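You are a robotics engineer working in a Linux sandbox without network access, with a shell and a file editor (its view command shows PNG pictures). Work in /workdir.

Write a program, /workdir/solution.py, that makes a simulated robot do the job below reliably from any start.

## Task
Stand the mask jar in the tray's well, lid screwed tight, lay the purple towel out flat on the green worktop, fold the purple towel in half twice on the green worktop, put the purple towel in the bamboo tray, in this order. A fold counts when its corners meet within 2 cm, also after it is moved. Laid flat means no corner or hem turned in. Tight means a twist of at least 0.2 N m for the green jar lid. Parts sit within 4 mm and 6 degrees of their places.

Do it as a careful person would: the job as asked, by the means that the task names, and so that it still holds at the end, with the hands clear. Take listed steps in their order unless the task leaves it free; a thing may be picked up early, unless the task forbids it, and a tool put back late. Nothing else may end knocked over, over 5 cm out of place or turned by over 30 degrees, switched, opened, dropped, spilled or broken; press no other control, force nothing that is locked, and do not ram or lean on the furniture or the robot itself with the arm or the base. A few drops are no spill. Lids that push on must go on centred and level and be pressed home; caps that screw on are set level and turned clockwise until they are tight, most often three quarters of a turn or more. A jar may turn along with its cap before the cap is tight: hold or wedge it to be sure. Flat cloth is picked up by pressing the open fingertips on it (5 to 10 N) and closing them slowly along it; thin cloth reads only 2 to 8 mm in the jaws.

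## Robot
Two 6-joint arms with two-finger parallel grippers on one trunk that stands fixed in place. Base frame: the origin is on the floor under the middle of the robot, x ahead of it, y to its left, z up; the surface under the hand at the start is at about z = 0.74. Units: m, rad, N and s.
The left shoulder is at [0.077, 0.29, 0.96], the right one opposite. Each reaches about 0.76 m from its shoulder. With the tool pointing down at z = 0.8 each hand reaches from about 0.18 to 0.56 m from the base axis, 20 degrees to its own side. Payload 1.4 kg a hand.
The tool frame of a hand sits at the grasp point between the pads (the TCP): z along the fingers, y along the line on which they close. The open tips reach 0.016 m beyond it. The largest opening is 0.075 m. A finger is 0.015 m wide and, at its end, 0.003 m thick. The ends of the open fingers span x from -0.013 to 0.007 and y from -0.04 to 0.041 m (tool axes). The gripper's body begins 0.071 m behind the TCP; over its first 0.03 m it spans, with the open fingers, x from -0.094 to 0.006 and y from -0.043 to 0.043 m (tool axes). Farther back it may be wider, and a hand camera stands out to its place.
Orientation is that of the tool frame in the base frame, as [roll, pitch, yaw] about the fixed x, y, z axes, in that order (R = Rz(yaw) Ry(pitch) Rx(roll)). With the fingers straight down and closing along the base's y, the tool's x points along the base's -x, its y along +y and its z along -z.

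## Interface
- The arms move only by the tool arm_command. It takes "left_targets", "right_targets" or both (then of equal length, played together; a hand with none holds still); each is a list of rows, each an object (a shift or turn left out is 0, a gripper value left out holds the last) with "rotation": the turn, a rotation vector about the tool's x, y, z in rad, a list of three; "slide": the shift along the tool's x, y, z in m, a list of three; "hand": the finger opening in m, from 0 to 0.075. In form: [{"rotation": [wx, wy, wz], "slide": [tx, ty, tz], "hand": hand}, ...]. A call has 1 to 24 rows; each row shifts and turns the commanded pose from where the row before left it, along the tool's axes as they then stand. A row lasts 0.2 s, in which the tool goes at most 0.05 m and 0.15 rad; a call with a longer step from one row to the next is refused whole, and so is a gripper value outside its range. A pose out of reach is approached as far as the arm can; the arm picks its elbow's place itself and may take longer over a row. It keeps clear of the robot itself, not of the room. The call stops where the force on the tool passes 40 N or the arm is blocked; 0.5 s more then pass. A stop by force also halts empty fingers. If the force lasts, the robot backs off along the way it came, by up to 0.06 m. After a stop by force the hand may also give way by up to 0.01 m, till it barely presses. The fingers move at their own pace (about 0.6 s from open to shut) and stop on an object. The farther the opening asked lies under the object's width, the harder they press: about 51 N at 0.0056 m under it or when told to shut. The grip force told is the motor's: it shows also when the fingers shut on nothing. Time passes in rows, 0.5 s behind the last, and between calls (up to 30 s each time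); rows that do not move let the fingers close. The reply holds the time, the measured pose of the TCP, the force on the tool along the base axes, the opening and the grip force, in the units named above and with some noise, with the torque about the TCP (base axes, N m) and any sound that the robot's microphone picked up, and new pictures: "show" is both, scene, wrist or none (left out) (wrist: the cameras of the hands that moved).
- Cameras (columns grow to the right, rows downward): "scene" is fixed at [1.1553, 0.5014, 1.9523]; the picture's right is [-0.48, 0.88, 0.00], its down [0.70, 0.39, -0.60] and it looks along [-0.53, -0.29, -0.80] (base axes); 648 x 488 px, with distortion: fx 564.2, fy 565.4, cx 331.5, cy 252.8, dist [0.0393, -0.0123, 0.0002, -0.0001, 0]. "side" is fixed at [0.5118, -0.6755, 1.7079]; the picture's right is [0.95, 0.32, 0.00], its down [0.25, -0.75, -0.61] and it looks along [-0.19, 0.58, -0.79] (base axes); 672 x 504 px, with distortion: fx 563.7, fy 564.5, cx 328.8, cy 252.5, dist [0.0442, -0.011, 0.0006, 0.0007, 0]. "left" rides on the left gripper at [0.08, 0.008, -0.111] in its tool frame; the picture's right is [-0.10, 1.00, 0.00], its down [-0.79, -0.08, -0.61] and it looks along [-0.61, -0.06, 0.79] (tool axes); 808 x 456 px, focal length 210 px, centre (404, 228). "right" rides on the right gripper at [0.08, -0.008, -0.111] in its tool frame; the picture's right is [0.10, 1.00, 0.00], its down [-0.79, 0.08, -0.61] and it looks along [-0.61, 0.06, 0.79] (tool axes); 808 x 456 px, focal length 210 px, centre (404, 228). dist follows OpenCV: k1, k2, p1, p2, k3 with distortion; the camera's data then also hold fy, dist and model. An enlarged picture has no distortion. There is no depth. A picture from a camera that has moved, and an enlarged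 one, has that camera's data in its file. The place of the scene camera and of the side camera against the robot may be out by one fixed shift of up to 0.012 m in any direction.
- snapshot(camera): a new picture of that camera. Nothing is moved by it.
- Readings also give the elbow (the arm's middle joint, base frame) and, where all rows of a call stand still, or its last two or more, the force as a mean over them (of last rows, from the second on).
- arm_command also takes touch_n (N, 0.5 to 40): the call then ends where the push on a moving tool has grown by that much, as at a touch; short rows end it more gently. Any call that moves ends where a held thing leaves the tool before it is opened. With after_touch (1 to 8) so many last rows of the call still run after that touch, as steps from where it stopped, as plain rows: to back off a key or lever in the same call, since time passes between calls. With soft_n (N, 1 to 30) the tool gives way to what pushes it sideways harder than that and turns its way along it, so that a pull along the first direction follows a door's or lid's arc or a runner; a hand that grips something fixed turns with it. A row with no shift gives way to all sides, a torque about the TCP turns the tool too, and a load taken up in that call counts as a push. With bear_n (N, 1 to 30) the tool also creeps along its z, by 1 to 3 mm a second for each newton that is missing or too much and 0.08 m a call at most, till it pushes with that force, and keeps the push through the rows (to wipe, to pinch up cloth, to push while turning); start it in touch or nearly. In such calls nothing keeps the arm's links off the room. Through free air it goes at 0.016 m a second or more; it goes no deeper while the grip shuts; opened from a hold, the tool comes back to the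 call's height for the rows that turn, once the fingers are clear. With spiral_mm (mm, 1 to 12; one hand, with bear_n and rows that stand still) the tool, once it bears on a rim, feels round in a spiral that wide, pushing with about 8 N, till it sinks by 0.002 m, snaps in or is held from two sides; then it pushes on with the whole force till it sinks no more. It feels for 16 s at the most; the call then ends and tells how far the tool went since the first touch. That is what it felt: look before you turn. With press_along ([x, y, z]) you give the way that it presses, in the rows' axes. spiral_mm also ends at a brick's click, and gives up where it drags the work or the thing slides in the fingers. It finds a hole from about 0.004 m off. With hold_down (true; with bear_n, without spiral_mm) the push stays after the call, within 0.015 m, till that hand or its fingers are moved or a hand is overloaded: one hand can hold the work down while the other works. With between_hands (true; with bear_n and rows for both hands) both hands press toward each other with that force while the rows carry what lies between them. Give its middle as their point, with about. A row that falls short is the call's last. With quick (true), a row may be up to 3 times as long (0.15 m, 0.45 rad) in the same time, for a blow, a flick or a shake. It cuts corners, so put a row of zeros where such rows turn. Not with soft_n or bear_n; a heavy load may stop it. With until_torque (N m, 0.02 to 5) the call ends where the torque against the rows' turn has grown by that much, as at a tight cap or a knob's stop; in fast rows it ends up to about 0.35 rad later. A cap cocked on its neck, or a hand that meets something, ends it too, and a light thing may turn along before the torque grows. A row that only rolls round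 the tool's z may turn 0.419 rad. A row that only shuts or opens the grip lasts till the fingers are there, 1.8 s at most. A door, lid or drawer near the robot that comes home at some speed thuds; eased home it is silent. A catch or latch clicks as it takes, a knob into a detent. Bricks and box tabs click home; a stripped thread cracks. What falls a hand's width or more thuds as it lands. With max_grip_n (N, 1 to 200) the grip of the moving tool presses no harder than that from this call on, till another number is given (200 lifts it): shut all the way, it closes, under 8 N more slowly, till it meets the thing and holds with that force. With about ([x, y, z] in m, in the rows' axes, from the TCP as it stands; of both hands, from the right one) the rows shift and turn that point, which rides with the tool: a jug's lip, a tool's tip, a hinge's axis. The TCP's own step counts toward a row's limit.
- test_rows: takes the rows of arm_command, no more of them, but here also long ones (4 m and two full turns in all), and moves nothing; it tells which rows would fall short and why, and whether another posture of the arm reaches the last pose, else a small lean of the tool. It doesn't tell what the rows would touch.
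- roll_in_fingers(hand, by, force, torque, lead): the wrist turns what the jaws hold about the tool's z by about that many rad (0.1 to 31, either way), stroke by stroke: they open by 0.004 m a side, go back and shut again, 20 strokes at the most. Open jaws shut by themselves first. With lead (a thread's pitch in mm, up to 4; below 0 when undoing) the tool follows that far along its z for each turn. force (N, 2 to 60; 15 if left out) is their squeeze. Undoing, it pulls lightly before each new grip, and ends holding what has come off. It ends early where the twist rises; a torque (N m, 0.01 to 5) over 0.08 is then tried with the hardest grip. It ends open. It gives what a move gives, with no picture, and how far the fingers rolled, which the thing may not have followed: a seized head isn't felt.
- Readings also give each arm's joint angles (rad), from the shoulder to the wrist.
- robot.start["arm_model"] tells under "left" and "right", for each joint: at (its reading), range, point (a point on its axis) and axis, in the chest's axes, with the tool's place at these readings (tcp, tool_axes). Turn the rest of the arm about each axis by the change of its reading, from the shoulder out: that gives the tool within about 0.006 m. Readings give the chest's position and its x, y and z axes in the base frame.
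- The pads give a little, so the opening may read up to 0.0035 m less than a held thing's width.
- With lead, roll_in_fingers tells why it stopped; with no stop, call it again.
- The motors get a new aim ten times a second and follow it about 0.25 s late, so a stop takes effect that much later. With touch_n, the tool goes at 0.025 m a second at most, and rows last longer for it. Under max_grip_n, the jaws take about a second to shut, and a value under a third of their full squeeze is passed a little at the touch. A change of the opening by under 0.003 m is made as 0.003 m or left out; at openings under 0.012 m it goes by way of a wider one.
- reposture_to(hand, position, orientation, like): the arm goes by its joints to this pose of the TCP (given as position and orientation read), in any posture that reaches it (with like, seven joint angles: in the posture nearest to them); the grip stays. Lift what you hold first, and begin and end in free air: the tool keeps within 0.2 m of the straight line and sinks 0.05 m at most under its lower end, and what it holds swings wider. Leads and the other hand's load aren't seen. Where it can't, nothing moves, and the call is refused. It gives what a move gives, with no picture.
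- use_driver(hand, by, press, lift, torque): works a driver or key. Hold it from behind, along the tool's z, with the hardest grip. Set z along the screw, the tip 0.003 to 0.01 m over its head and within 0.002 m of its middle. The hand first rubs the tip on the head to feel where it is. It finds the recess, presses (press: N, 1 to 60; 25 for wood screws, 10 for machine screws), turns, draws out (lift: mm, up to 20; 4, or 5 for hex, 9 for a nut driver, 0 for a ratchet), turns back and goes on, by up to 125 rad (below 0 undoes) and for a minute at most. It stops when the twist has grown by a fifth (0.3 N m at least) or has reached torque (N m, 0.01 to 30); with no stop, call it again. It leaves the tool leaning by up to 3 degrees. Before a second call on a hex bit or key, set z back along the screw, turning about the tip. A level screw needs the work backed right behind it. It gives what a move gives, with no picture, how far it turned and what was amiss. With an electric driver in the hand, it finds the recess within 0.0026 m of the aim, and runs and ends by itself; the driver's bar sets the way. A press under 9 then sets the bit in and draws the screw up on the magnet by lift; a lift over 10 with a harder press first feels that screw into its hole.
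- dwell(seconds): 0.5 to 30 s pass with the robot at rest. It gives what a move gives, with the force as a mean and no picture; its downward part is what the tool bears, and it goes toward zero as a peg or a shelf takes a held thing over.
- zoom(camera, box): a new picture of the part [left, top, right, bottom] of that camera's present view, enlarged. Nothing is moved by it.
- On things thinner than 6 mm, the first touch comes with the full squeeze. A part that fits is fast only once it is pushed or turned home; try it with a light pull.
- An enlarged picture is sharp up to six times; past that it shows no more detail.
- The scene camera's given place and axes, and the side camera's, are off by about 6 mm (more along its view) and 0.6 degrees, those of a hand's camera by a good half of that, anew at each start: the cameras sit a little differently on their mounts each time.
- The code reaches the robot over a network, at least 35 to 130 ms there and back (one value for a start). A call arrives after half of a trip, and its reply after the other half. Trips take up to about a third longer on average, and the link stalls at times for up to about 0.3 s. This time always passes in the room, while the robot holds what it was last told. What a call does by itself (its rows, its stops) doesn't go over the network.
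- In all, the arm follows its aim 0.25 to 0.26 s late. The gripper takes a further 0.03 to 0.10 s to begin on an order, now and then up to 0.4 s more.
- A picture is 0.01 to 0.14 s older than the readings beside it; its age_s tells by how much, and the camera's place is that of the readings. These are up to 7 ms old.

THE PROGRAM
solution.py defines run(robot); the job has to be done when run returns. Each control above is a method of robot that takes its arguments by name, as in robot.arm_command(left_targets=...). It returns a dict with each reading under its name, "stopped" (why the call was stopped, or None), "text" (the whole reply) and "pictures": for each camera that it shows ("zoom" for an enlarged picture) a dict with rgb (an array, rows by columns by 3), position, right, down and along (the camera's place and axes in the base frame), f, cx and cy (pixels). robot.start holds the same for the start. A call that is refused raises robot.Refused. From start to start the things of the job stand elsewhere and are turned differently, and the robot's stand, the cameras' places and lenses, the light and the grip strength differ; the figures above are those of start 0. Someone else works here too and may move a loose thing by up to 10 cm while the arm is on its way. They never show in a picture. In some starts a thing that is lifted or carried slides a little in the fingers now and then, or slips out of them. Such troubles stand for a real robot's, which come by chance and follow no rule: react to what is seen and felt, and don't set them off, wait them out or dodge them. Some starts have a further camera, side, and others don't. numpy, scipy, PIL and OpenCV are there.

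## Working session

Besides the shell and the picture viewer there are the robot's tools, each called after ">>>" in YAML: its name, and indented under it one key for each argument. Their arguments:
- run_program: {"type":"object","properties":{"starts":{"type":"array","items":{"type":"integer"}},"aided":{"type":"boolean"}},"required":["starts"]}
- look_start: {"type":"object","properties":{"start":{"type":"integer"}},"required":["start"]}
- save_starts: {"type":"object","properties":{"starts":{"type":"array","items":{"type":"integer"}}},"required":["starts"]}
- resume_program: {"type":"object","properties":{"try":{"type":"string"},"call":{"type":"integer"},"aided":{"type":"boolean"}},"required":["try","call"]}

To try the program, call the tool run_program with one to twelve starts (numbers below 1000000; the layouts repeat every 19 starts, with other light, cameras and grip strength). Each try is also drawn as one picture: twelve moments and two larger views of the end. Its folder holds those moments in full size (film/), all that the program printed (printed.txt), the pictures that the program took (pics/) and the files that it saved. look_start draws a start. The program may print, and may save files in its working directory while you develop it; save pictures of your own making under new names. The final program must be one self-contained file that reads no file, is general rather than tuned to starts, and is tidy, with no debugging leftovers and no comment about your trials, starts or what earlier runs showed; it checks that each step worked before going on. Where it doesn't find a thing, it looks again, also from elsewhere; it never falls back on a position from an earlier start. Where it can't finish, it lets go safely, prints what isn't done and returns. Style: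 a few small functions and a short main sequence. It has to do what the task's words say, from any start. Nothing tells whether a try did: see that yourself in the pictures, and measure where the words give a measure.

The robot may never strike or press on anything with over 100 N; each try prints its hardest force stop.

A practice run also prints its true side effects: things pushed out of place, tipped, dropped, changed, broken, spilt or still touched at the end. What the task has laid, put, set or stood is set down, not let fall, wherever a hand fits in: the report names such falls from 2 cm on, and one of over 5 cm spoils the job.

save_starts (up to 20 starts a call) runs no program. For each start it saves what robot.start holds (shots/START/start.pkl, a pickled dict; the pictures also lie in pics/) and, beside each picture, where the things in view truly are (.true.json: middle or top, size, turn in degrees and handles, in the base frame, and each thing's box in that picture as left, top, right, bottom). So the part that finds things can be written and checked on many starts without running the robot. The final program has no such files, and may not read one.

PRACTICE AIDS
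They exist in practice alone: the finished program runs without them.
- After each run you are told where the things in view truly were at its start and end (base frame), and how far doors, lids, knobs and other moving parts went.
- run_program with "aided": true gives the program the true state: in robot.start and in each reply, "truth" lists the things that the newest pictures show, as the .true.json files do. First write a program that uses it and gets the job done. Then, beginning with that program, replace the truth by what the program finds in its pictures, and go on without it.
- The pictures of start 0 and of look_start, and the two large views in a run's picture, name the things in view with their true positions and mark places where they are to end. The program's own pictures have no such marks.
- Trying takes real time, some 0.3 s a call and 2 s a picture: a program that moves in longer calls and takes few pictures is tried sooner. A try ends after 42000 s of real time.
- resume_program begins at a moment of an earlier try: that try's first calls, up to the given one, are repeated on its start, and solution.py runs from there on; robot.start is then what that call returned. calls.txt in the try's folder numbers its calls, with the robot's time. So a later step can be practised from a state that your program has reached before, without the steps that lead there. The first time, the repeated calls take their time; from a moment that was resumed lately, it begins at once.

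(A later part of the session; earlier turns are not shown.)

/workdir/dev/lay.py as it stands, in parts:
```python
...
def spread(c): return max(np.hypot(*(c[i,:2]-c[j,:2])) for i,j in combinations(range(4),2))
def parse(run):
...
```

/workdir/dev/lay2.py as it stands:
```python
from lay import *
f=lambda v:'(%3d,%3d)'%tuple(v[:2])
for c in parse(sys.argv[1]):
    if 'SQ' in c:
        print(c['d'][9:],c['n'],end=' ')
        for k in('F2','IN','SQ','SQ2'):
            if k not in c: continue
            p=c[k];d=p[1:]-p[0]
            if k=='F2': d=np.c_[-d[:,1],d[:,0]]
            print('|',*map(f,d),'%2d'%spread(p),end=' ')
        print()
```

```bash
cd /workdir/dev; python3 lay2.py 130; grep -h "CLOSER\|JAR DONE" ../runs/130_*/dev.txt; for s in 305 307; do grep " step " ../runs/130_start$s/dev.txt | tail -1; done; grep -c . ../runs/130_*/dev.txt; grep "TOWEL DONE" ../runs/130_*/dev.txt
```

```text
301 198 | ( -4,  5) (  1, 11) (  5,  8) 11 | ( -1, -3) (  3,  3) ( 13,  4) 15 | ( -2, -2) (  3,  0) ( 11,  0) 13 
301 455 | ( -6,  5) ( -5, 14) (  7, 11) 14 | (-13,-24) (-16,-21) ( -7,-23) 27 | (-16,-10) (-16, -7) (-10, -9) 18 
305 249 | (  0, -2) ( -1,  5) (  7,  2)  8 | ( -7,-22) (-10,-21) ( -2,-20) 23 | (-10, -8) (-12, -8) ( -7, -7) 14 
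305 483 | (  1,  0) (  0, -1) ( 14,  2) 14 | ( -2,-16) ( -7,-23) (  7,-17) 24 | ( -4, -5) ( -9,-11) (  3, -4) 14 
307 1134 | ( -2,  6) ( -6,  2) (  6,  1) 12 | (-10,-13) (-16,-18) ( -2,-15) 24 | (-15, -1) (-15, -5) (-10, -3) 15 
308 256 | ( -2,  8) ( -6,  5) (  4, -1) 11 | ( -4, -6) (-10,-13) (  0,-11) 16 | ( -5,  0) ( -9, -5) ( -2, -1) 10 
308 512 | ( -2,  5) ( -4,  6) (  4,  3)  8 | ( -7,-20) (-12,-22) ( -4,-19) 25 | (-15, -8) (-18,-10) (-12, -6) 20 
311 202 | ( -1,  6) ( -3,  3) (  1,  3)  6 | (  0,  1) ( -9,-12) ( -2,-10) 15 | ( -7,  0) (-17, -6) (-12, -2) 18 
311 860 | (  1,  5) (  2,  6) ( 18, -3) 18 | ( -8,-17) ( -9,-21) (  4,-30) 30 | (-16, -6) (-17, -6) ( -5, -9) 18 
313 340 | ( -5,  5) (-14,  0) ( -7, -1) 14 | ( -3,  0) (-17, -9) ( -8, -4) 19 | ( -2,  0) (-11, -2) ( -6,  0) 11 
315 619 | ( -1,  3) (  0,  1) ( 13, -3) 15 | (-10,-18) (-10,-25) (  1,-30) 30 | (-11, -8) (-11,-11) ( -2,-17) 17 
JAR DONE True
CLOSER 0.033 [0. 0. 1.] [0.1 4. ] true-well [0.1 1.6]
JAR DONE True
CLOSER 0.033 [0. 0. 1.] [12.7 -4.5] true-well [ 1.7 -0.7]
JAR DONE True
CLOSER 0.033 [0. 0. 1.] [4.5 2.1] true-well [ 2.9 -1.6]
JAR DONE True
CLOSER 0.033 [0. 0. 1.] [5.3 2.3] true-well [ 4.1 -0. ]
JAR DONE True
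CLOSER 0.033 [0. 0. 1.] [3.1 1.2] true-well [ 1.8 -0.7]
JAR DONE True
CLOSER 0.033 [0. 0. 1.] [2.8 2.3] true-well [ 2.5 -0.4]
JAR DONE True
CLOSER 0.033 [0. 0. 1.] [8.5 2. ] true-well [2.3 1. ]
JAR DONE True
CLOSER 0.033 [0. 0. 1.] [6.8 1.5] true-well [5.3 1. ]
JAR DONE True
CLOSER 0.033 [0. 0. 1.] [1.3 1.7] true-well [1.  0.5]
JAR DONE True
CLOSER 0.033 [0. 0. 1.] [2.3 2.7] true-well [1.4 0.8]
170 step [ 629. -287.] [ 8.7 -0. ]
155 step [ 581. -293.] [6.3 2.1]
../runs/130_start301/dev.txt:210
../runs/130_start305/dev.txt:226
../runs/130_start307/dev.txt:378
../runs/130_start308/dev.txt:229
../runs/130_start311/dev.txt:368
../runs/130_start312/dev.txt:158
../runs/130_start313/dev.txt:152
../runs/130_start314/dev.txt:356
../runs/130_start315/dev.txt:262
../runs/130_start316/dev.txt:352
../runs/130_start301/dev.txt:325 TOWEL DONE True 1 2
../runs/130_start301/dev.txt:582 TOWEL DONE True 2 2
../runs/130_start305/dev.txt:376 TOWEL DONE True 1 2
../runs/130_start305/dev.txt:618 TOWEL DONE True 2 3
../runs/130_start307/dev.txt:1261 TOWEL DONE True 4 2
../runs/130_start308/dev.txt:391 TOWEL DONE True 1 2
../runs/130_start308/dev.txt:639 TOWEL DONE True 2 2
../runs/130_start311/dev.txt:337 TOWEL DONE True 1 2
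../runs/130_start311/dev.txt:987 TOWEL DONE True 4 2
../runs/130_start312/dev.txt:687 TOWEL DONE False 1 0
../runs/130_start313/dev.txt:467 TOWEL DONE True 1 2
../runs/130_start314/dev.txt:890 TOWEL DONE False 1 0
../runs/130_start315/dev.txt:746 TOWEL DONE True 3 2
../runs/130_start316/dev.txt:1039 TOWEL DONE False 4 0
```

```bash
cd /workdir/runs; grep -n "FAILED" 130_start312/dev.txt | head -4; awk '/TOWEL DONE/{f=1} f' 130_start312/dev.txt | cut -c1-220 | head -30; echo; grep -n "FAILED" 130_start314/dev.txt | head -3;  grep -n "FAILED" 130_start316/dev.txt | head -3
```

```text
116:361 FAILED a hand was stopped over the towel
123:378 FAILED no way was found to reach the towel
127:392 FAILED the towel was not found
128:402 FAILED the towel was not found
687 TOWEL DONE False 1 0
wall 2772.8887774944305 1237.4

139:420 FAILED the fingers missed the towel
146:435 FAILED the fingers missed the towel
153:450 FAILED the fingers missed the towel
54:230 FAILED a hand was stopped on its way
57:239 FAILED a hand was stopped on its way
59:245 FAILED a hand was stopped on its way
```

```bash
cd /workdir/runs; sed -n 96,127p 130_start312/dev.txt | cut -c1-230; echo; sed -n 112,162p 130_start314/dev.txt | cut -c1-200; echo; sed -n 46,66p 130_start316/dev.txt | cut -c1-330
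```

```text
302 edge 0.20 -0.94 -1.00 -0.11
302 grip [353.1 129.3] -0.61
305 pinch r [356 140 22] [-0.08 0.13 -0.77] Fz 9.3 gap 4.4
309 shape 0.059 [[456 -7 10] [630 -133 12] [281 -21 3] [260 66 5]] open 0.42 top 60
309 grip [497.7  79.4] -1.90
313 pinch l [514 75 20] [0.07 -0.0 -1.9] Fz 8.0 gap 4.6
321 stretch 0.29 0.02513 0.0046 0.0044
329 shape 0.614 [[400 212 3] [583 216 3] [326 -57 3] [414 39 3]] open 0.61 top 39
329 edge 0.32 -0.65 1.00 -0.06561
329 grip [387.4  -5.8] -0.50
332 pinch r [391 1 20] [0.01 0.03 -0.51] Fz 7.5 gap 4.4
332 grip [551.  196.1] -0.51
335 pinch l [555 191 19] [0.18 -0.12 -0.52] Fz 10.2 gap 4.2
340 stretch 0.28 0.02761 0.0042 0.0042
348 shape 0.644 [[496 169 3] [535 -8 3] [325 -99 3] [245 56 3]] open 0.65 top 42
348 edge 0.32 -1.23 -1.00 -0.14
348 grip [226.7  52.2] -1.24
  ! 351 arm_command ["right hand out of reach, approached as far as the arm can: row 4 (row 4: the arm would meet the robot's body; short by 0.008 m and 0.0 rad)"]
  ! 356 arm_command ["right hand out of reach, approached as far as the arm can: row 4 (row 4: the arm would meet the robot's body; short by 0.006 m and 0.0 rad)"]
  ! 361 arm_command ["right hand out of reach, approached as far as the arm can: row 4 (row 4: the arm would meet the robot's body; short by 0.006 m and 0.0 rad)"]
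361 FAILED a hand was stopped over the towel
371 shape 0.642 [[492 170 3] [535 -8 3] [325 -99 3] [248 56 3]] open 0.64 top 42
371 edge 0.18 0.23 1.00 -0.03904
371 grip [489.9 131.6] 0.43
374 pinch l [493 129 19] [0.01 -0.02 0.43] Fz 7.8 gap 4.2
378 shape 0.083 [[471 331 20] [607 184 3] [322 -131 6] [265 120 3]] open 0.85 top 52
378 grip [545.7 152.5] 1.49
378 FAILED no way was found to reach the towel
385 shape 0.807 [[493 284 12] [605 190 3] [322 -131 6] [265 119 3]] open 0.8 top 38
385 edge 0.43 2.42 -1.00 0.14
389 slid [426.5  64. ] [-187.1  -26.5] l [248 32 19] [0.03 -0.02 -0.57] Fz 3.9 gap 49.9
392 FAILED the towel was not found

348 pinch l [602 204 20] [0.37 -0.02 -0.05] Fz 7.1 gap 4.7
348 grip [ 590.8 -159.8] -0.08679
351 pinch r [610 -149 21] [0.49 0.0 -0.11] Fz 7.9 gap 4.3
357 stretch 0.40 0.0309 0.0047 0.0043
364 shape 1.012 [[632 -117 9] [359 -139 3] [344 291 3] [605 292 3]] open 1.0 top 16
364 survey 0.03491 [ 0.9  3.8 10.5  4. ] [71.5 36.1]
364 edge 0.43 0.03315 -1.00 -0.26
364 grip [ 371.9 -104.9] 0.11
367 pinch r [376 -101 19] [0.01 0.01 0.12] Fz 5.7 gap 4.3
367 grip [358.3 256.4] -0.11
370 pinch l [359 256 18] [0.0 -0.03 -0.11] Fz 1.4 gap 4.7
375 stretch 0.38 0.01816 0.0047 0.0043
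383 shape 0.895 [[475 -179 3] [274 -195 3] [257 239 3] [471 251 3]] open 0.88 top 14
383 edge 0.43 0.03625 -1.00 -0.36
383 grip [274.3 205.7] -0.01705
387 pinch l [276 211 20] [-0.0 -0.0 -0.02] Fz -1.1 gap 0.0
391 pinch l [277 212 20] [-0.0 0.0 -0.02] Fz 0.6 gap 0.0
395 pinch l [277 212 20] [0.0 0.0 -0.02] Fz -0.1 gap 4.3
395 grip [ 286.3 -160.8] 0.14
398 pinch r [291 -151 19] [0.01 0.04 0.13] Fz 4.2 gap 4.3
403 stretch 0.39 0.02248 0.0043 0.0043
411 shape 1.026 [[548 -183 3] [273 -194 3] [261 240 3] [537 252 3]] open 1.0 top 8
411 survey 0.03491 [3.  6.3 3.8 1.7] [ -8.5 -16.8]
411 PARAMS 1 {'y': 0.0095, 'slack': 0.001, 'c1': {'left': 0.131, 'right': 0.1345}, 'c2': 0.219, 'over': -0.004, 'land': 0.009}
415 corner l [260. 238.] seen-true [(2, -1.4, -2.1)]
417 corner r [ 272. -193.] seen-true [(1, -1.6, 0.5)]
420 pinch l [267 222 20] [0.06 0.0 -1.54] Fz -0.4 gap 0.0 r [284 -170 18] [0.09 0.0 1.61] Fz 3.9 gap 4.3
420 FAILED the fingers missed the towel
426 shape 1.018 [[531 -192 3] [267 -188 3] [262 241 3] [538 243 3]] open 1.0 top 15
426 survey 0 [3.7 4.8 3.4 1.3] [-13.5 -19. ]
426 PARAMS 1 {'y': 0.0095, 'slack': 0.001, 'c1': {'left': 0.131, 'right': 0.1345}, 'c2': 0.219, 'over': -0.004, 'land': 0.009}
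430 corner l [261. 240.] seen-true [(2, -0.9, -1.8)]
432 corner r [ 264. -187.] seen-true [(1, -3.0, 1.0)]
435 pinch l [269 224 21] [0.06 -0.0 -1.57] Fz 0.0 gap 0.0 r [276 -163 17] [0.08 0.0 1.57] Fz 2.3 gap 4.3
435 FAILED the fingers missed the towel
441 shape 1.012 [[519 -198 3] [257 -186 3] [263 243 3] [540 238 3]] open 1.0 top 17
441 survey -0.03491 [2.1 1.8 4.9 1.9] [-18.6 -20.7]
441 PARAMS 1 {'y': 0.0095, 'slack': 0.001, 'c1': {'left': 0.131, 'right': 0.1345}, 'c2': 0.219, 'over': -0.004, 'land': 0.009}
445 corner l [262. 241.] seen-true [(2, -0.9, -2.4)]
447 corner r [ 255. -184.] seen-true [(1, -2.3, 1.8)]
450 pinch l [267 225 20] [0.06 -0.0 -1.61] Fz 0.0 gap 0.0 r [267 -161 18] [0.08 -0.0 1.54] Fz 1.0 gap 4.3
450 FAILED the fingers missed the towel
456 shape 1.013 [[511 -201 3] [251 -185 3] [264 244 3] [540 234 3]] open 1.0 top 18
456 survey -0.03491 [1.4 1.9 3.3 0.6] [-21.5 -19.4]
456 PARAMS 1 {'y': 0.0095, 'slack': 0.001, 'c1': {'left': 0.131, 'right': 0.1345}, 'c2': 0.219, 'over': -0.004, 'land': 0.009}
460 corner l [263. 243.] seen-true [(2, -0.9, -1.4)]
462 corner r [ 248. -183.] seen-true [(1, -3.0, 1.5)]
465 pinch l [269 227 21] [0.06 -0.0 -1.61] Fz -0.4 gap 0.0 r [259 -160 18] [0.08 0.0 1.54] Fz 1.1 gap 4.7
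465 FAILED the fingers missed the towel
471 shape 1.011 [[503 -204 3] [240 -182 3] [265 246 3] [541 229 3]] open 1.0 top 17
471 survey -0.06981 [2.7 2.1 3.6 2.4] [-25.3 -22.7]

213 edge 0.16 -0.19 1.00 -0.06685
213 grip [436.7  80.2] 0.0766
216 pinch r [445 92 20] [0.46 0.07 0.06] Fz 7.8 gap 2.7
220 shape 0.046 [[269 -46 6] [421 -141 18] [519 4 5] [271 33 18]] open 0.33 top 63
220 grip [401.5  47.3] -1.46
  ! 222 arm_command ['left hand out of reach, approached as far as the arm can: row 12 (row 12: the arm would meet the other arm; short by 0.006 m and 0.035 rad)']
  ! 226 arm_command ['left hand out of reach, approached as far as the arm can: row 1 (row 1: the arm would meet the other arm; short by 0.005 m and 0.035 rad)']
  ! 230 arm_command ['left hand out of reach, approached as far as the arm can: row 1 (row 1: the arm would meet the other arm; short by 0.006 m and 0.035 rad)']
230 FAILED a hand was stopped on its way
  ! 235 arm_command ['right hand out of reach, approached as far as the arm can: row 1 (row 1: the arm would meet the other arm; short by 0.015 m and 0.0 rad)']
  ! 239 arm_command ['left hand out of reach, approached as far as the arm can: row 1 (row 1: the arm would meet the other arm; short by 0.016 m and 0.0 rad)']
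239 FAILED a hand was stopped on its way
  ! 245 arm_command ['left hand out of reach, approached as far as the arm can: row 1 (row 1: the arm would meet the other arm; short by 0.01 m and 0.0 rad)']
245 FAILED a hand was stopped on its way
  ! 251 arm_command ['left hand out of reach, approached as far as the arm can: row 1 (row 1: the arm would meet the other arm; short by 0.026 m and 0.0 rad)']
251 FAILED a hand was stopped on its way
  ! 257 arm_command ['left hand out of reach, approached as far as the arm can: row 1 (row 1: the arm would meet the other arm; short by 0.022 m and 0.0 rad)']
257 FAILED a hand was stopped on its way
  ! 263 arm_command ['left hand out of reach, approached as far as the arm can: row 1 (row 1: the arm would meet the other arm; short by 0.024 m and 0.0 rad)']
263 FAILED a hand was stopped on its way
  ! 269 arm_command ['left hand out of reach, approached as far as the arm can: row 1 (row 1: the arm would meet the other arm; short by 0.023 m and 0.0 rad)']
```

```bash
cd /workdir/runs; sed -n 66,104p 130_start316/dev.txt | sed 's/out of reach, approached as far as the arm can//' | cut -c1-150; echo; grep -n "meet \|LAY F2\|REDO" 130_start316/dev.txt | grep -v "would" | cut -c1-150;  grep -h "^[0-9]* meet \|LAY F2" 130_start3{07,11,12,14,15}/dev.txt | cut -c1-150
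```

```text
  ! 269 arm_command ['left hand : row 1 (row 1: the arm would meet the other arm; short by 0.023 m and 0.0 rad)']
269 FAILED a hand was stopped on its way
  ! 275 arm_command ['left hand : row 1 (row 1: the arm would meet the other arm; short by 0.019 m and 0.0 rad)']
275 FAILED a hand was stopped on its way
  ! 281 arm_command ['left hand : row 1 (row 1: the arm would meet the other arm; short by 0.021 m and 0.0 rad)']
281 FAILED a hand was stopped on its way
  ! 287 arm_command ['left hand : row 1 (row 1: the arm would meet the other arm; short by 0.018 m and 0.0 rad)']
287 FAILED a hand was stopped on its way
  ! 293 arm_command ['left hand : row 1 (row 1: the arm would meet the other arm; short by 0.017 m and 0.0 rad)']
293 FAILED a hand was stopped on its way
  ! 299 arm_command ['left hand : row 1 (row 1: the arm would meet the other arm; short by 0.016 m and 0.0 rad)']
299 FAILED a hand was stopped on its way
  ! 305 arm_command ['left hand : row 1 (row 1: the arm would meet the other arm; short by 0.014 m and 0.0 rad)']
305 FAILED a hand was stopped on its way
  ! 311 arm_command ['left hand : row 1 (row 1: the arm would meet the other arm; short by 0.013 m and 0.0 rad)']
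311 FAILED a hand was stopped on its way
  ! 317 arm_command ['left hand : row 1 (row 1: the arm would meet the other arm; short by 0.013 m and 0.0 rad)']
317 FAILED a hand was stopped on its way
  ! 323 arm_command ['left hand : row 1 (row 1: the arm would meet the other arm; short by 0.012 m and 0.0 rad)']
323 FAILED a hand was stopped on its way
  ! 329 arm_command ['left hand : row 1 (row 1: the arm would meet the other arm; short by 0.01 m and 0.0 rad)']
329 FAILED a hand was stopped on its way
  ! 335 arm_command ['left hand : row 1 (row 1: the arm would meet the other arm; short by 0.011 m and 0.0 rad)']
335 FAILED a hand was stopped on its way
  ! 341 arm_command ['left hand : row 1 (row 1: the arm would meet the other arm; short by 0.008 m and 0.0 rad)']
341 FAILED a hand was stopped on its way
  ! 347 arm_command ['left hand : row 1 (row 1: the arm would meet the other arm; short by 0.008 m and 0.0 rad)']
347 FAILED a hand was stopped on its way
  ! 353 arm_command ['left hand : row 1 (row 1: the arm would meet the other arm; short by 0.007 m and 0.0 rad)']
353 FAILED a hand was stopped on its way
  ! 359 arm_command ['left hand : row 1 (row 1: the arm would meet the other arm; short by 0.004 m and 0.0 rad)']
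359 FAILED a hand was stopped on its way
  ! 365 arm_command ['left hand : row 1 (row 1: the arm would meet the other arm; short by 0.004 m and 0.0 rad)']
365 FAILED a hand was stopped on its way
375 shape 0.374 [[256 -28 6] [437 -174 3] [520 -17 4] [271 30 17]] open 0.39 top 62
375 edge 0.23 0.90 -1.00 -0.20
375 grip [281.6 -56.6] -0.68
378 pinch l [285 -56 20] [0.01 0.0 -0.68] Fz 9.1 gap 4.4
382 shape 0.140 [[296 10 46] [404 -167 3] [523 -21 6] [288 56 26]] open 0.33 top 63

153:502 LAY F2 [[491, 84, 3], [499, 83, 10], [490, 85, 15], [481, 69, 21]]
155:502 meet 0.03739 0.03739 0.007653 0.75
213:660 LAY F2 [[496, 65, 3], [505, 65, 8], [502, 76, 14], [502, 40, 20]]
215:660 meet 0.03214 0.03199 0.002317 0.56
283:850 LAY F2 [[488, 69, 3], [488, 74, 8], [496, 85, 13], [486, 91, 19]]
285:850 meet 0.02642 0.02623 0.008768 0.42
343:1008 LAY F2 [[497, 88, 3], [504, 87, 8], [505, 94, 13], [489, 76, 28]]
345:1008 meet 0.02368 0.01617 0.002544 0.32
670 LAY F2 [[476, 76, 3], [478, 82, 8], [479, 96, 10], [473, 98, 18]]
670 meet 0.01911 0.01761 0.006484 0.75
834 LAY F2 [[485, 78, 3], [488, 86, 8], [483, 95, 15], [477, 89, 23]]
834 meet 0.01673 0.01665 0.002116 0.56
1055 LAY F2 [[485, 79, 3], [496, 73, 9], [502, 61, 19], [495, 66, 24]]
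1055 meet 0.02309 0.01625 0.001718 0.42
1220 LAY F2 [[490, 78, 4], [496, 80, 10], [492, 84, 15], [491, 72, 24]]
1220 meet 0.01147 0.01135 0.001686 0.32
288 LAY F2 [[485, 22, 3], [491, 23, 10], [488, 25, 16], [488, 21, 24]]
288 meet 0.006037 0.004071 0.002091 0.75
532 LAY F2 [[478, 36, 3], [491, 33, 4], [492, 37, 14], [476, 24, 25]]
532 meet 0.02778 0.02574 0.002234 0.56
709 LAY F2 [[492, 24, 3], [499, 30, 8], [496, 39, 14], [492, 36, 26]]
709 meet 0.01535 0.01476 0.006095 0.42
946 LAY F2 [[493, 25, 4], [498, 24, 10], [499, 23, 15], [490, 7, 23]]
946 meet 0.01838 0.01741 0.001811 0.32
265 LAY F2 [[479, 74, 3], [488, 79, 8], [494, 82, 14], [489, 71, 21]]
265 meet 0.01793 0.01136 0.00291 0.75
267 LAY F2 [[487, 25, 3], [490, 32, 11], [489, 34, 18], [491, 21, 22]]
267 meet 0.0124 0.01227 0.005401 0.75
358 LAY F2 [[501, -26, 3], [510, -24, 9], [508, -12, 18], [504, -33, 29]]
358 meet 0.02095 0.02069 0.005738 0.75
546 LAY F2 [[469, -27, 3], [468, -26, 14], [461, -18, 14], [465, -30, 30]]
546 meet 0.01025 0.01011 0.007707 0.56
705 LAY F2 [[481, -8, 3], [484, -7, 10], [482, -8, 19], [478, -21, 24]]
705 meet 0.01574 0.01411 0.004369 0.42
```

```bash
cd /workdir/dev; cat > t_.py <<'EOF'
import re,glob,numpy as np
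R=[]
for f in glob.glob('../runs/1[123][0-9]_start*/dev.txt'):
    for l in open(f):
        if ' pinch ' in l:
            for m in re.finditer(r'([lr]) \[(-?\d+) (-?\d+) (-?\d+)\] \[([^\]]*)\] Fz (-?[\d.]+) gap ([\d.]+)',l):
                s=1 if m[1]=='l' else -1;x,y,z=int(m[2]),int(m[3]),int(m[4])
                R.append((np.hypot(x-77,y-s*290),z,float(m[6]),float(m[7]),l.count('gap')))
R=np.array(R)
for lo in range(150,620,40):
    k=(R[:,0]>=lo)&(R[:,0]<lo+40)
    if k.any(): print(lo,k.sum(),'miss',(R[k,3]<1.5).sum(),'Fz %.1f+-%.1f'%(R[k,2].mean(),R[k,2].std()),'z %.1f'%np.median(R[k,1]))
for lo in range(-4,14,2):
    k=(R[:,2]>=lo)&(R[:,2]<lo+2);print('Fz',lo,k.sum(),(R[k,3]<1.5).sum())
EOF
python3 t_.py; grep -c "gap 0.0" ../runs/1[123][0-9]_start*/dev.txt | grep -v ":0"
```

```text
150 2 miss 0 Fz 7.4+-3.7 z 20.5
190 122 miss 11 Fz 4.5+-2.7 z 18.0
230 207 miss 27 Fz 5.7+-3.4 z 20.0
270 177 miss 3 Fz 5.7+-2.4 z 18.0
310 160 miss 6 Fz 7.2+-2.8 z 19.0
350 179 miss 6 Fz 8.8+-2.0 z 20.0
390 187 miss 17 Fz 8.4+-2.5 z 20.0
430 211 miss 9 Fz 5.8+-3.9 z 21.0
470 266 miss 31 Fz 7.8+-3.5 z 24.0
510 128 miss 8 Fz 8.8+-2.1 z 21.0
550 99 miss 6 Fz 8.7+-3.7 z 21.0
590 39 miss 3 Fz 8.1+-4.1 z 21.0
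Fz -4 0 0
Fz -2 59 18
Fz 0 115 15
Fz 2 116 1
Fz 4 222 3
Fz 6 436 26
Fz 8 552 37
Fz 10 235 19
Fz 12 39 3
../runs/114_start0/dev.txt:3
../runs/114_start13/dev.txt:1
../runs/114_start21/dev.txt:1
../runs/114_start24/dev.txt:4
../runs/114_start25/dev.txt:1
../runs/114_start8/dev.txt:4
../runs/117_start24/dev.txt:2
../runs/118_start24/dev.txt:2
../runs/119_start200/dev.txt:1
../runs/119_start201/dev.txt:4
../runs/119_start202/dev.txt:2
../runs/119_start203/dev.txt:2
../runs/119_start204/dev.txt:3
../runs/119_start205/dev.txt:3
../runs/119_start206/dev.txt:1
../runs/119_start208/dev.txt:1
../runs/119_start209/dev.txt:5
../runs/119_start210/dev.txt:3
../runs/119_start211/dev.txt:1
../runs/120_start212/dev.txt:2
../runs/120_start215/dev.txt:6
../runs/120_start216/dev.txt:1
../runs/120_start217/dev.txt:2
../runs/120_start218/dev.txt:1
../runs/120_start219/dev.txt:3
../runs/120_start220/dev.txt:1
../runs/120_start222/dev.txt:5
../runs/120_start223/dev.txt:2
../runs/130_start301/dev.txt:2
../runs/130_start307/dev.txt:9
../runs/130_start311/dev.txt:3
../runs/130_start313/dev.txt:1
../runs/130_start314/dev.txt:30
../runs/130_start315/dev.txt:1
../runs/130_start316/dev.txt:1
```

```bash
cd /workdir/dev; cat lay.py; cat > lay3.py <<'EOF'
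from lay import *
f=lambda v:'(%3d,%3d)'%tuple(v[:2])
for c in parse(sys.argv[1]):
    if 'SQ' in c:
        print(c['d'][9:],c['n'])
        for k in('F2','SH0','IN','SH1','SH2','SH3'):
            if k not in c: continue
            p=c[k];d=p[1:]-p[0]
            if k=='F2': d=np.c_[-d[:,1],d[:,0]]
            print('   %-3s'%k,p[0,:2],*map(f,d),'%2d'%spread(p),'z',p[:,2])
EOF
python3 lay3.py 130
```

```text
import sys,glob,re,numpy as np,ast
from itertools import combinations
def spread(c): return max(np.hypot(*(c[i,:2]-c[j,:2])) for i,j in combinations(range(4),2))
def parse(run):
    out=[]
    for d in sorted(glob.glob(f'/workdir/runs/{run}_start*'),key=lambda s:int(s.split('start')[1])):
        cur=None
        for l in open(d+'/dev.txt'):
            if 'PARAMS' in l: cur=dict(d=d.split('/')[-1],P=ast.literal_eval(l[l.index('{'):]),n=int(l.split()[0]),cr=[],cr2=[]);out.append(cur)
            if cur is None: continue
            m=re.search(r'^(\d+) LAY (\w+) (.*)',l)
            if m: cur[m[2]]=np.array(ast.literal_eval(m[3]),float);cur['n'+m[2]]=int(m[1])
            if ' creases ' in l: cur['creases']=l.split('creases')[1].strip()
            if ' creases2 ' in l: cur['creases2']=l.split('creases2')[1].split()[0]
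            if ' beyond' in l: cur['beyond']=l.split('beyond')[1].split()[0]
            if 'CYCLE FAILED' in l: cur['fail']=l.strip()[13:]
            if l.startswith('size'): cur['size']=l[5:].strip()
    return out
if __name__=='__main__':
  for c in parse(sys.argv[1]):
    s=f"{c['d'][9:]:>3}@{c['n']:<3} "
    f=lambda v:'(%3d,%3d)'%tuple(v[:2])
    if 'F1' in c: p=c['F1'];s+=f"L{f(p[1]-p[0])} R{f(p[2]-p[3])} "
    if 'F2' in c: p=c['F2'];s+=f"| s{f(p[1]-p[0])} t{f(p[2]-p[0])} u{f(p[3]-p[0])} "
    s+=' '.join(f"{k}={spread(c[k]):.0f}" for k in('F2','SH','IN','SQ','SQ2') if k in c)
    print(s,c.get('fail',''))
301 198
   F2  [479. 116.] ( -4,  5) (  1, 11) (  5,  8) 11 z [ 3.  9. 14. 20.]
   SH0 [216.  52.] ( -3,  6) (  2, 11) (  6,  7) 11 z [ 3.  9. 15. 21.]
   IN  [ 210. -189.] ( -1, -3) (  3,  3) ( 13,  4) 15 z [ 8. 14. 20. 25.]
   SH1 [ 207. -163.] (  0, -2) (  4,  0) ( 14,  0) 14 z [ 8. 14. 20. 25.]
   SH2 [ 177. -163.] ( -2, -2) (  3,  0) ( 11,  0) 13 z [ 8. 14. 19. 25.]
301 455
   F2  [474. 116.] ( -6,  5) ( -5, 14) (  7, 11) 14 z [ 3.  9. 14. 27.]
   SH0 [218.  52.] ( -5,  6) ( -4, 15) (  7, 10) 15 z [ 3.  9. 14. 25.]
   IN  [ 215. -179.] (-13,-24) (-16,-21) ( -7,-23) 27 z [13. 14. 19. 30.]
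   SH1 [ 213. -164.] (-13,-13) (-16, -9) ( -6,-10) 18 z [13. 13. 19. 30.]
   SH2 [ 189. -164.] (-16,-10) (-16, -7) (-10, -9) 18 z [25. 16. 23. 37.]
305 249
   F2  [503.  82.] (  0, -2) ( -1,  5) (  7,  2)  8 z [ 3. 10. 15. 21.]
   SH0 [354.  22.] ( -1, -2) (  0,  5) (  5,  1)  7 z [ 3.  9. 14. 20.]
   IN  [ 364. -208.] ( -7,-22) (-10,-21) ( -2,-20) 23 z [ 8. 14. 19. 25.]
   SH1 [ 362. -204.] ( -8, -7) (-11, -5) ( -2, -5) 12 z [ 8. 14. 19. 25.]
   SH2 [ 335. -205.] (-10, -8) (-12, -8) ( -7, -7) 14 z [ 8. 14. 19. 25.]
305 483
   F2  [495.  81.] (  1,  0) (  0, -1) ( 14,  2) 14 z [ 3.  9. 14. 26.]
   SH0 [350.  21.] (  1, -1) (  0, -1) ( 12,  0) 12 z [ 3.  9. 14. 26.]
   IN  [ 353. -211.] ( -2,-16) ( -7,-23) (  7,-17) 24 z [ 8. 14. 17. 29.]
   SH1 [ 354. -205.] ( -4, -8) ( -9,-14) (  6, -8) 16 z [ 8. 15. 17. 29.]
   SH2 [ 332. -206.] ( -4, -9) ( -9,-15) (  3,-10) 17 z [ 8. 15. 17. 29.]
   SH3 [ 333. -196.] ( -4, -5) ( -9,-11) (  3, -4) 14 z [ 8. 14. 17. 28.]
307 1134
   F2  [490.  78.] ( -2,  6) ( -6,  2) (  6,  1) 12 z [ 4. 10. 15. 24.]
   SH0 [310.  17.] ( -2,  7) ( -6,  2) (  6,  0) 12 z [ 4. 10. 15. 24.]
   IN  [ 320. -217.] (-10,-13) (-16,-18) ( -2,-15) 24 z [13. 14. 18. 27.]
   SH1 [ 319. -210.] (-10, -1) (-12, -3) (  2,  0) 14 z [12. 17. 22. 33.]
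   SH2 [ 296. -209.] (-15, -1) (-15, -5) (-10, -3) 15 z [ 8. 12. 18. 29.]
308 256
   F2  [476.  27.] ( -2,  8) ( -6,  5) (  4, -1) 11 z [ 3.  9. 14. 24.]
   SH0 [ 308. -278.] ( -3, -6) ( -9,-14) (  1,-12) 16 z [ 8. 14. 20. 26.]
   IN  [ 312. -276.] ( -4, -6) (-10,-13) (  0,-11) 16 z [ 8. 14. 20. 27.]
   SH1 [ 310. -260.] ( -3, -1) ( -7, -5) (  4, -1) 11 z [ 8. 14. 20. 25.]
   SH2 [ 283. -260.] ( -5,  0) ( -9, -5) ( -2, -1) 10 z [ 8. 14. 19. 25.]
308 512
   F2  [486.  24.] ( -2,  5) ( -4,  6) (  4,  3)  8 z [ 3. 11. 19. 26.]
   SH0 [316. -37.] ( -3,  5) ( -5,  6) (  3,  2)  8 z [ 3. 10. 19. 25.]
   IN  [ 313. -275.] ( -7,-20) (-12,-22) ( -4,-19) 25 z [ 9. 16. 24. 31.]
   SH1 [ 313. -261.] ( -6, -9) (-11,-11) ( -2, -7) 15 z [ 9. 16. 23. 30.]
   SH2 [ 291. -261.] (-15, -8) (-18,-10) (-12, -6) 20 z [16. 17. 24. 31.]
311 202
   F2  [485.  22.] ( -1,  6) ( -3,  3) (  1,  3)  6 z [ 3. 10. 16. 24.]
   SH0 [ 312. -262.] (  0,  1) ( -9,-13) ( -2,-11) 16 z [ 8. 16. 21. 29.]
   IN  [ 324. -262.] (  0,  1) ( -9,-12) ( -2,-10) 15 z [ 8. 16. 21. 29.]
   SH1 [ 312. -261.] ( -1,  0) (-12, -7) ( -5, -2) 13 z [ 8. 16. 21. 28.]
   SH2 [ 291. -261.] ( -7,  0) (-17, -6) (-12, -2) 18 z [ 8. 28. 24. 41.]
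311 860
   F2  [493.  25.] (  1,  5) (  2,  6) ( 18, -3) 18 z [ 4. 10. 15. 23.]
   SH0 [305. -45.] (  2,  5) (  3,  6) ( 16, -6) 17 z [ 4.  9. 15. 24.]
   IN  [ 314. -264.] ( -8,-17) ( -9,-21) (  4,-30) 30 z [16. 14. 20. 28.]
   SH1 [ 315. -264.] ( -9, -7) (-11, -7) (  4, -9) 15 z [18. 14. 20. 29.]
   SH2 [ 291. -264.] (-16, -6) (-17, -6) ( -5, -9) 18 z [25. 18. 26. 34.]
313 340
   F2  [485. -38.] ( -5,  5) (-14,  0) ( -7, -1) 14 z [ 3.  9. 15. 21.]
   SH0 [250. -96.] ( -5,  5) (-14,  1) ( -8, -1) 14 z [ 3.  9. 14. 20.]
   IN  [ 252. -330.] ( -3,  0) (-17, -9) ( -8, -4) 19 z [ 8. 14. 18. 24.]
   SH1 [ 252. -314.] ( -2,  0) (-16, -1) ( -7,  0) 16 z [ 8. 14. 18. 24.]
   SH2 [ 212. -314.] ( -2,  0) (-11, -2) ( -6,  0) 11 z [ 8. 13. 17. 24.]
315 619
   F2  [481.  -8.] ( -1,  3) (  0,  1) ( 13, -3) 15 z [ 3. 10. 19. 24.]
   SH0 [215. -99.] ( -2,  3) ( -1,  1) ( 10, -4) 13 z [ 3. 10. 18. 22.]
   IN  [ 212. -327.] (-10,-18) (-10,-25) (  1,-30) 30 z [ 8. 14. 23. 27.]
   SH1 [ 213. -322.] ( -7, -3) ( -6, -7) (  6,-12) 15 z [ 8. 13. 22. 27.]
   SH2 [ 187. -321.] (-11, -8) (-11,-11) ( -2,-17) 17 z [ 8. 12. 23. 29.]
```

```bash
cd /workdir/dev; grep -h "LAY SQ\|stair\|view failed" ../runs/130_start*/dev.txt | cut -c1-120; cat mp.py; python3 mp.py 3 520 $(cd ../runs; ls 130_start3{01,08,11}/k*_[012].png | head -18)
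```

```text
326 LAY SQ [[177, -163, 8], [175, -165, 14], [180, -163, 19], [188, -163, 25]]
326 stair 0 [-6. -5.] cam [ 20. -12. 309.]
326 stair 1 [-7. -5.] cam [ 20. -11. 214.]
326 stair 2 [-6. -8.] cam [109.  -9. 213.]
583 LAY SQ [[189, -164, 25], [173, -174, 16], [173, -171, 23], [179, -173, 37]]
583 stair 0 [-17. -10.] cam [ 20. -12. 313.]
583 stair 1 [-17. -10.] cam [ 20.  -9. 214.]
583 stair 2 [-20. -10.] cam [110.  -8. 213.]
377 LAY SQ [[335, -205, 8], [325, -213, 14], [323, -213, 19], [328, -212, 25]]
377 stair 0 [-13.  -6.] cam [ -0. -13. 312.]
377 stair 1 [-13.  -6.] cam [  2. -12. 215.]
377 stair 2 [-14.  -7.] cam [ 44.  -7. 213.]
619 LAY SQ [[333, -196, 8], [329, -201, 14], [324, -207, 17], [336, -200, 28]]
619 stair 0 [-11. -10.] cam [ -3. -13. 312.]
619 stair 1 [-11. -10.] cam [  0. -13. 215.]
619 stair 2 [-13. -11.] cam [ 44.  -8. 215.]
1262 LAY SQ [[296, -209, 8], [281, -210, 12], [281, -214, 18], [286, -212, 29]]
1262 stair 0 [-2. -2.] cam [ -3.  -7. 310.]
1262 stair 1 [-2. -2.] cam [ -2.  -7. 211.]
1262 stair 2 [-4. -3.] cam [ 36.  -6. 212.]
392 LAY SQ [[283, -260, 8], [278, -260, 14], [274, -265, 19], [281, -261, 25]]
392 stair 0 [-7. -6.] cam [  4.  -9. 308.]
392 stair 1 [-7. -6.] cam [  5.  -8. 211.]
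392 stair 2 [-7. -7.] cam [ 41.  -7. 210.]
640 LAY SQ [[291, -261, 16], [276, -269, 17], [273, -271, 24], [279, -267, 31]]
640 stair 0 [-18. -12.] cam [  5.  -7. 311.]
640 stair 1 [-18. -11.] cam [  8.  -6. 212.]
640 stair 2 [-20. -11.] cam [ 43.  -8. 212.]
338 LAY SQ [[291, -261, 8], [284, -261, 28], [274, -267, 24], [279, -263, 41]]
338 stair 0 [-12. -10.] cam [ -2. -13. 314.]
338 stair 1 [-10.  -9.] cam [  1. -11. 214.]
338 stair 2 [-5. -6.] cam [ 39.  -9. 215.]
988 LAY SQ [[291, -264, 25], [275, -270, 18], [274, -270, 26], [286, -273, 34]]
988 stair 0 [-19. -10.] cam [ -3. -13. 316.]
988 stair 1 [-19. -10.] cam [  1. -14. 216.]
988 stair 2 [-20. -10.] cam [ 37. -13. 215.]
468 LAY SQ [[212, -314, 8], [210, -314, 13], [201, -316, 17], [206, -314, 24]]
468 stair 0 [-7. -5.] cam [  3. -12. 311.]
468 stair 1 [-7. -5.] cam [  2. -11. 211.]
468 stair 2 [-4. -4.] cam [ 81. -10. 213.]
747 LAY SQ [[187, -321, 8], [176, -329, 12], [176, -332, 23], [185, -338, 29]]
747 stair 0 [-12.  -8.] cam [ 21. -20. 312.]
747 stair 1 [-12.  -8.] cam [ 21. -19. 212.]
747 stair 2 [-19. -10.] cam [106. -14. 212.]
import sys
from util import *
cols=int(sys.argv[1]);w=int(sys.argv[2])
ims=[cv2.imread('/workdir/runs/'+n+'.png')[...,::-1] for n in sys.argv[3:]]
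montage(ims,cols,'/workdir/pics/m.png',size=(w,w*ims[0].shape[0]//ims[0].shape[1]))[ WARN:0@0.007] global loadsave.cpp:275 findDecoder imread_('/workdir/runs/130_start301/k326_0.png.png'): can't open/read file: check file path/integrity
Traceback (most recent call last):
  File "/workdir/dev/mp.py", line 4, in <module>
    ims=[cv2.imread('/workdir/runs/'+n+'.png')[...,::-1] for n in sys.argv[3:]]
         ~~~~~~~~~~~~~~~~~~~~~~~~~~~~~~~~~~~~~^^^^^^^^^^
TypeError: 'NoneType' object is not subscriptable
```

View /workdir/pics/m.png

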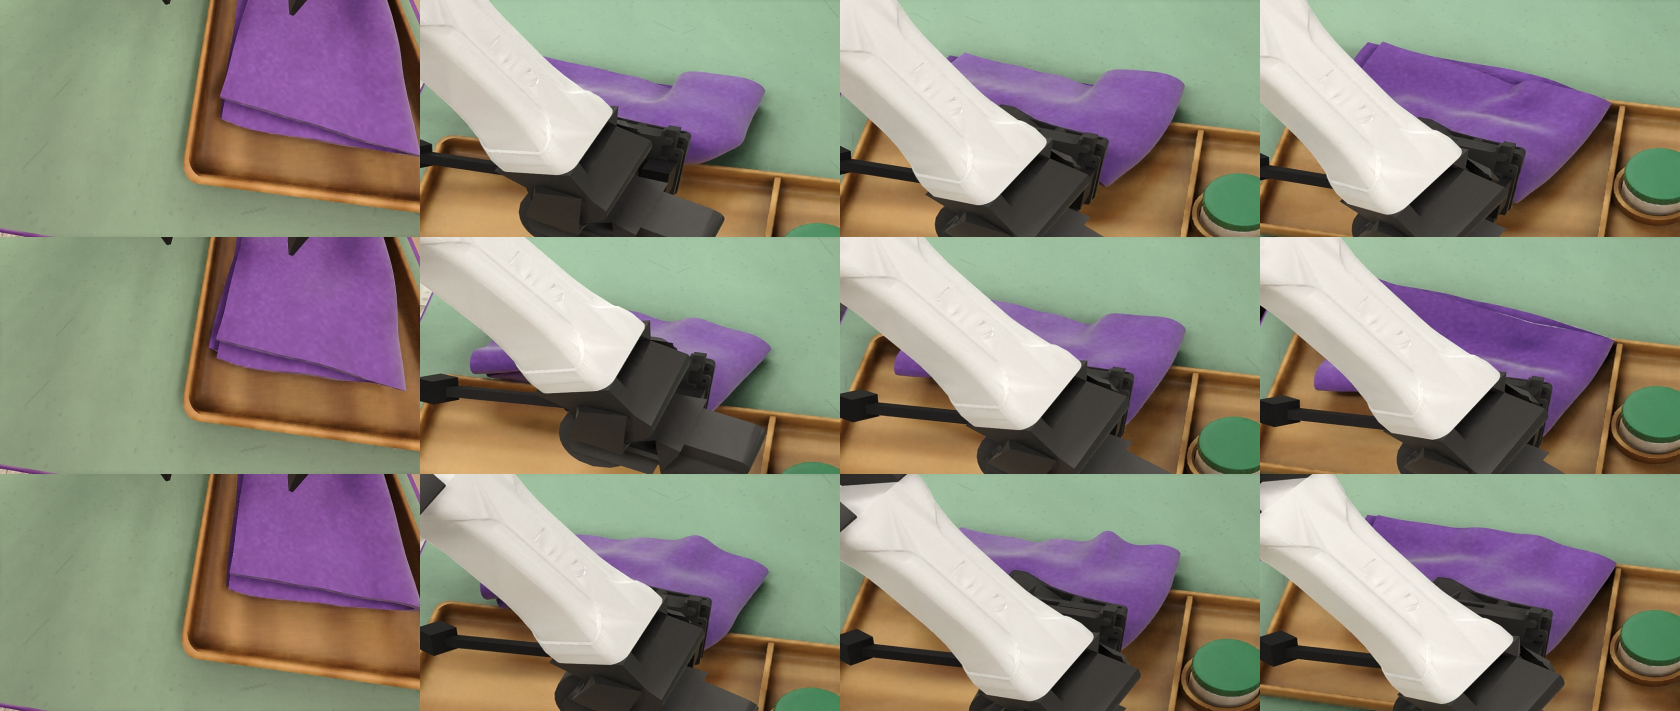

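```bash
cd /workdir/dev; python3 mp.py 4 420 $(cd ../runs; ls 130_start3*/k*_1.png | sed 's/.png//')
```

```text
(no output)
```

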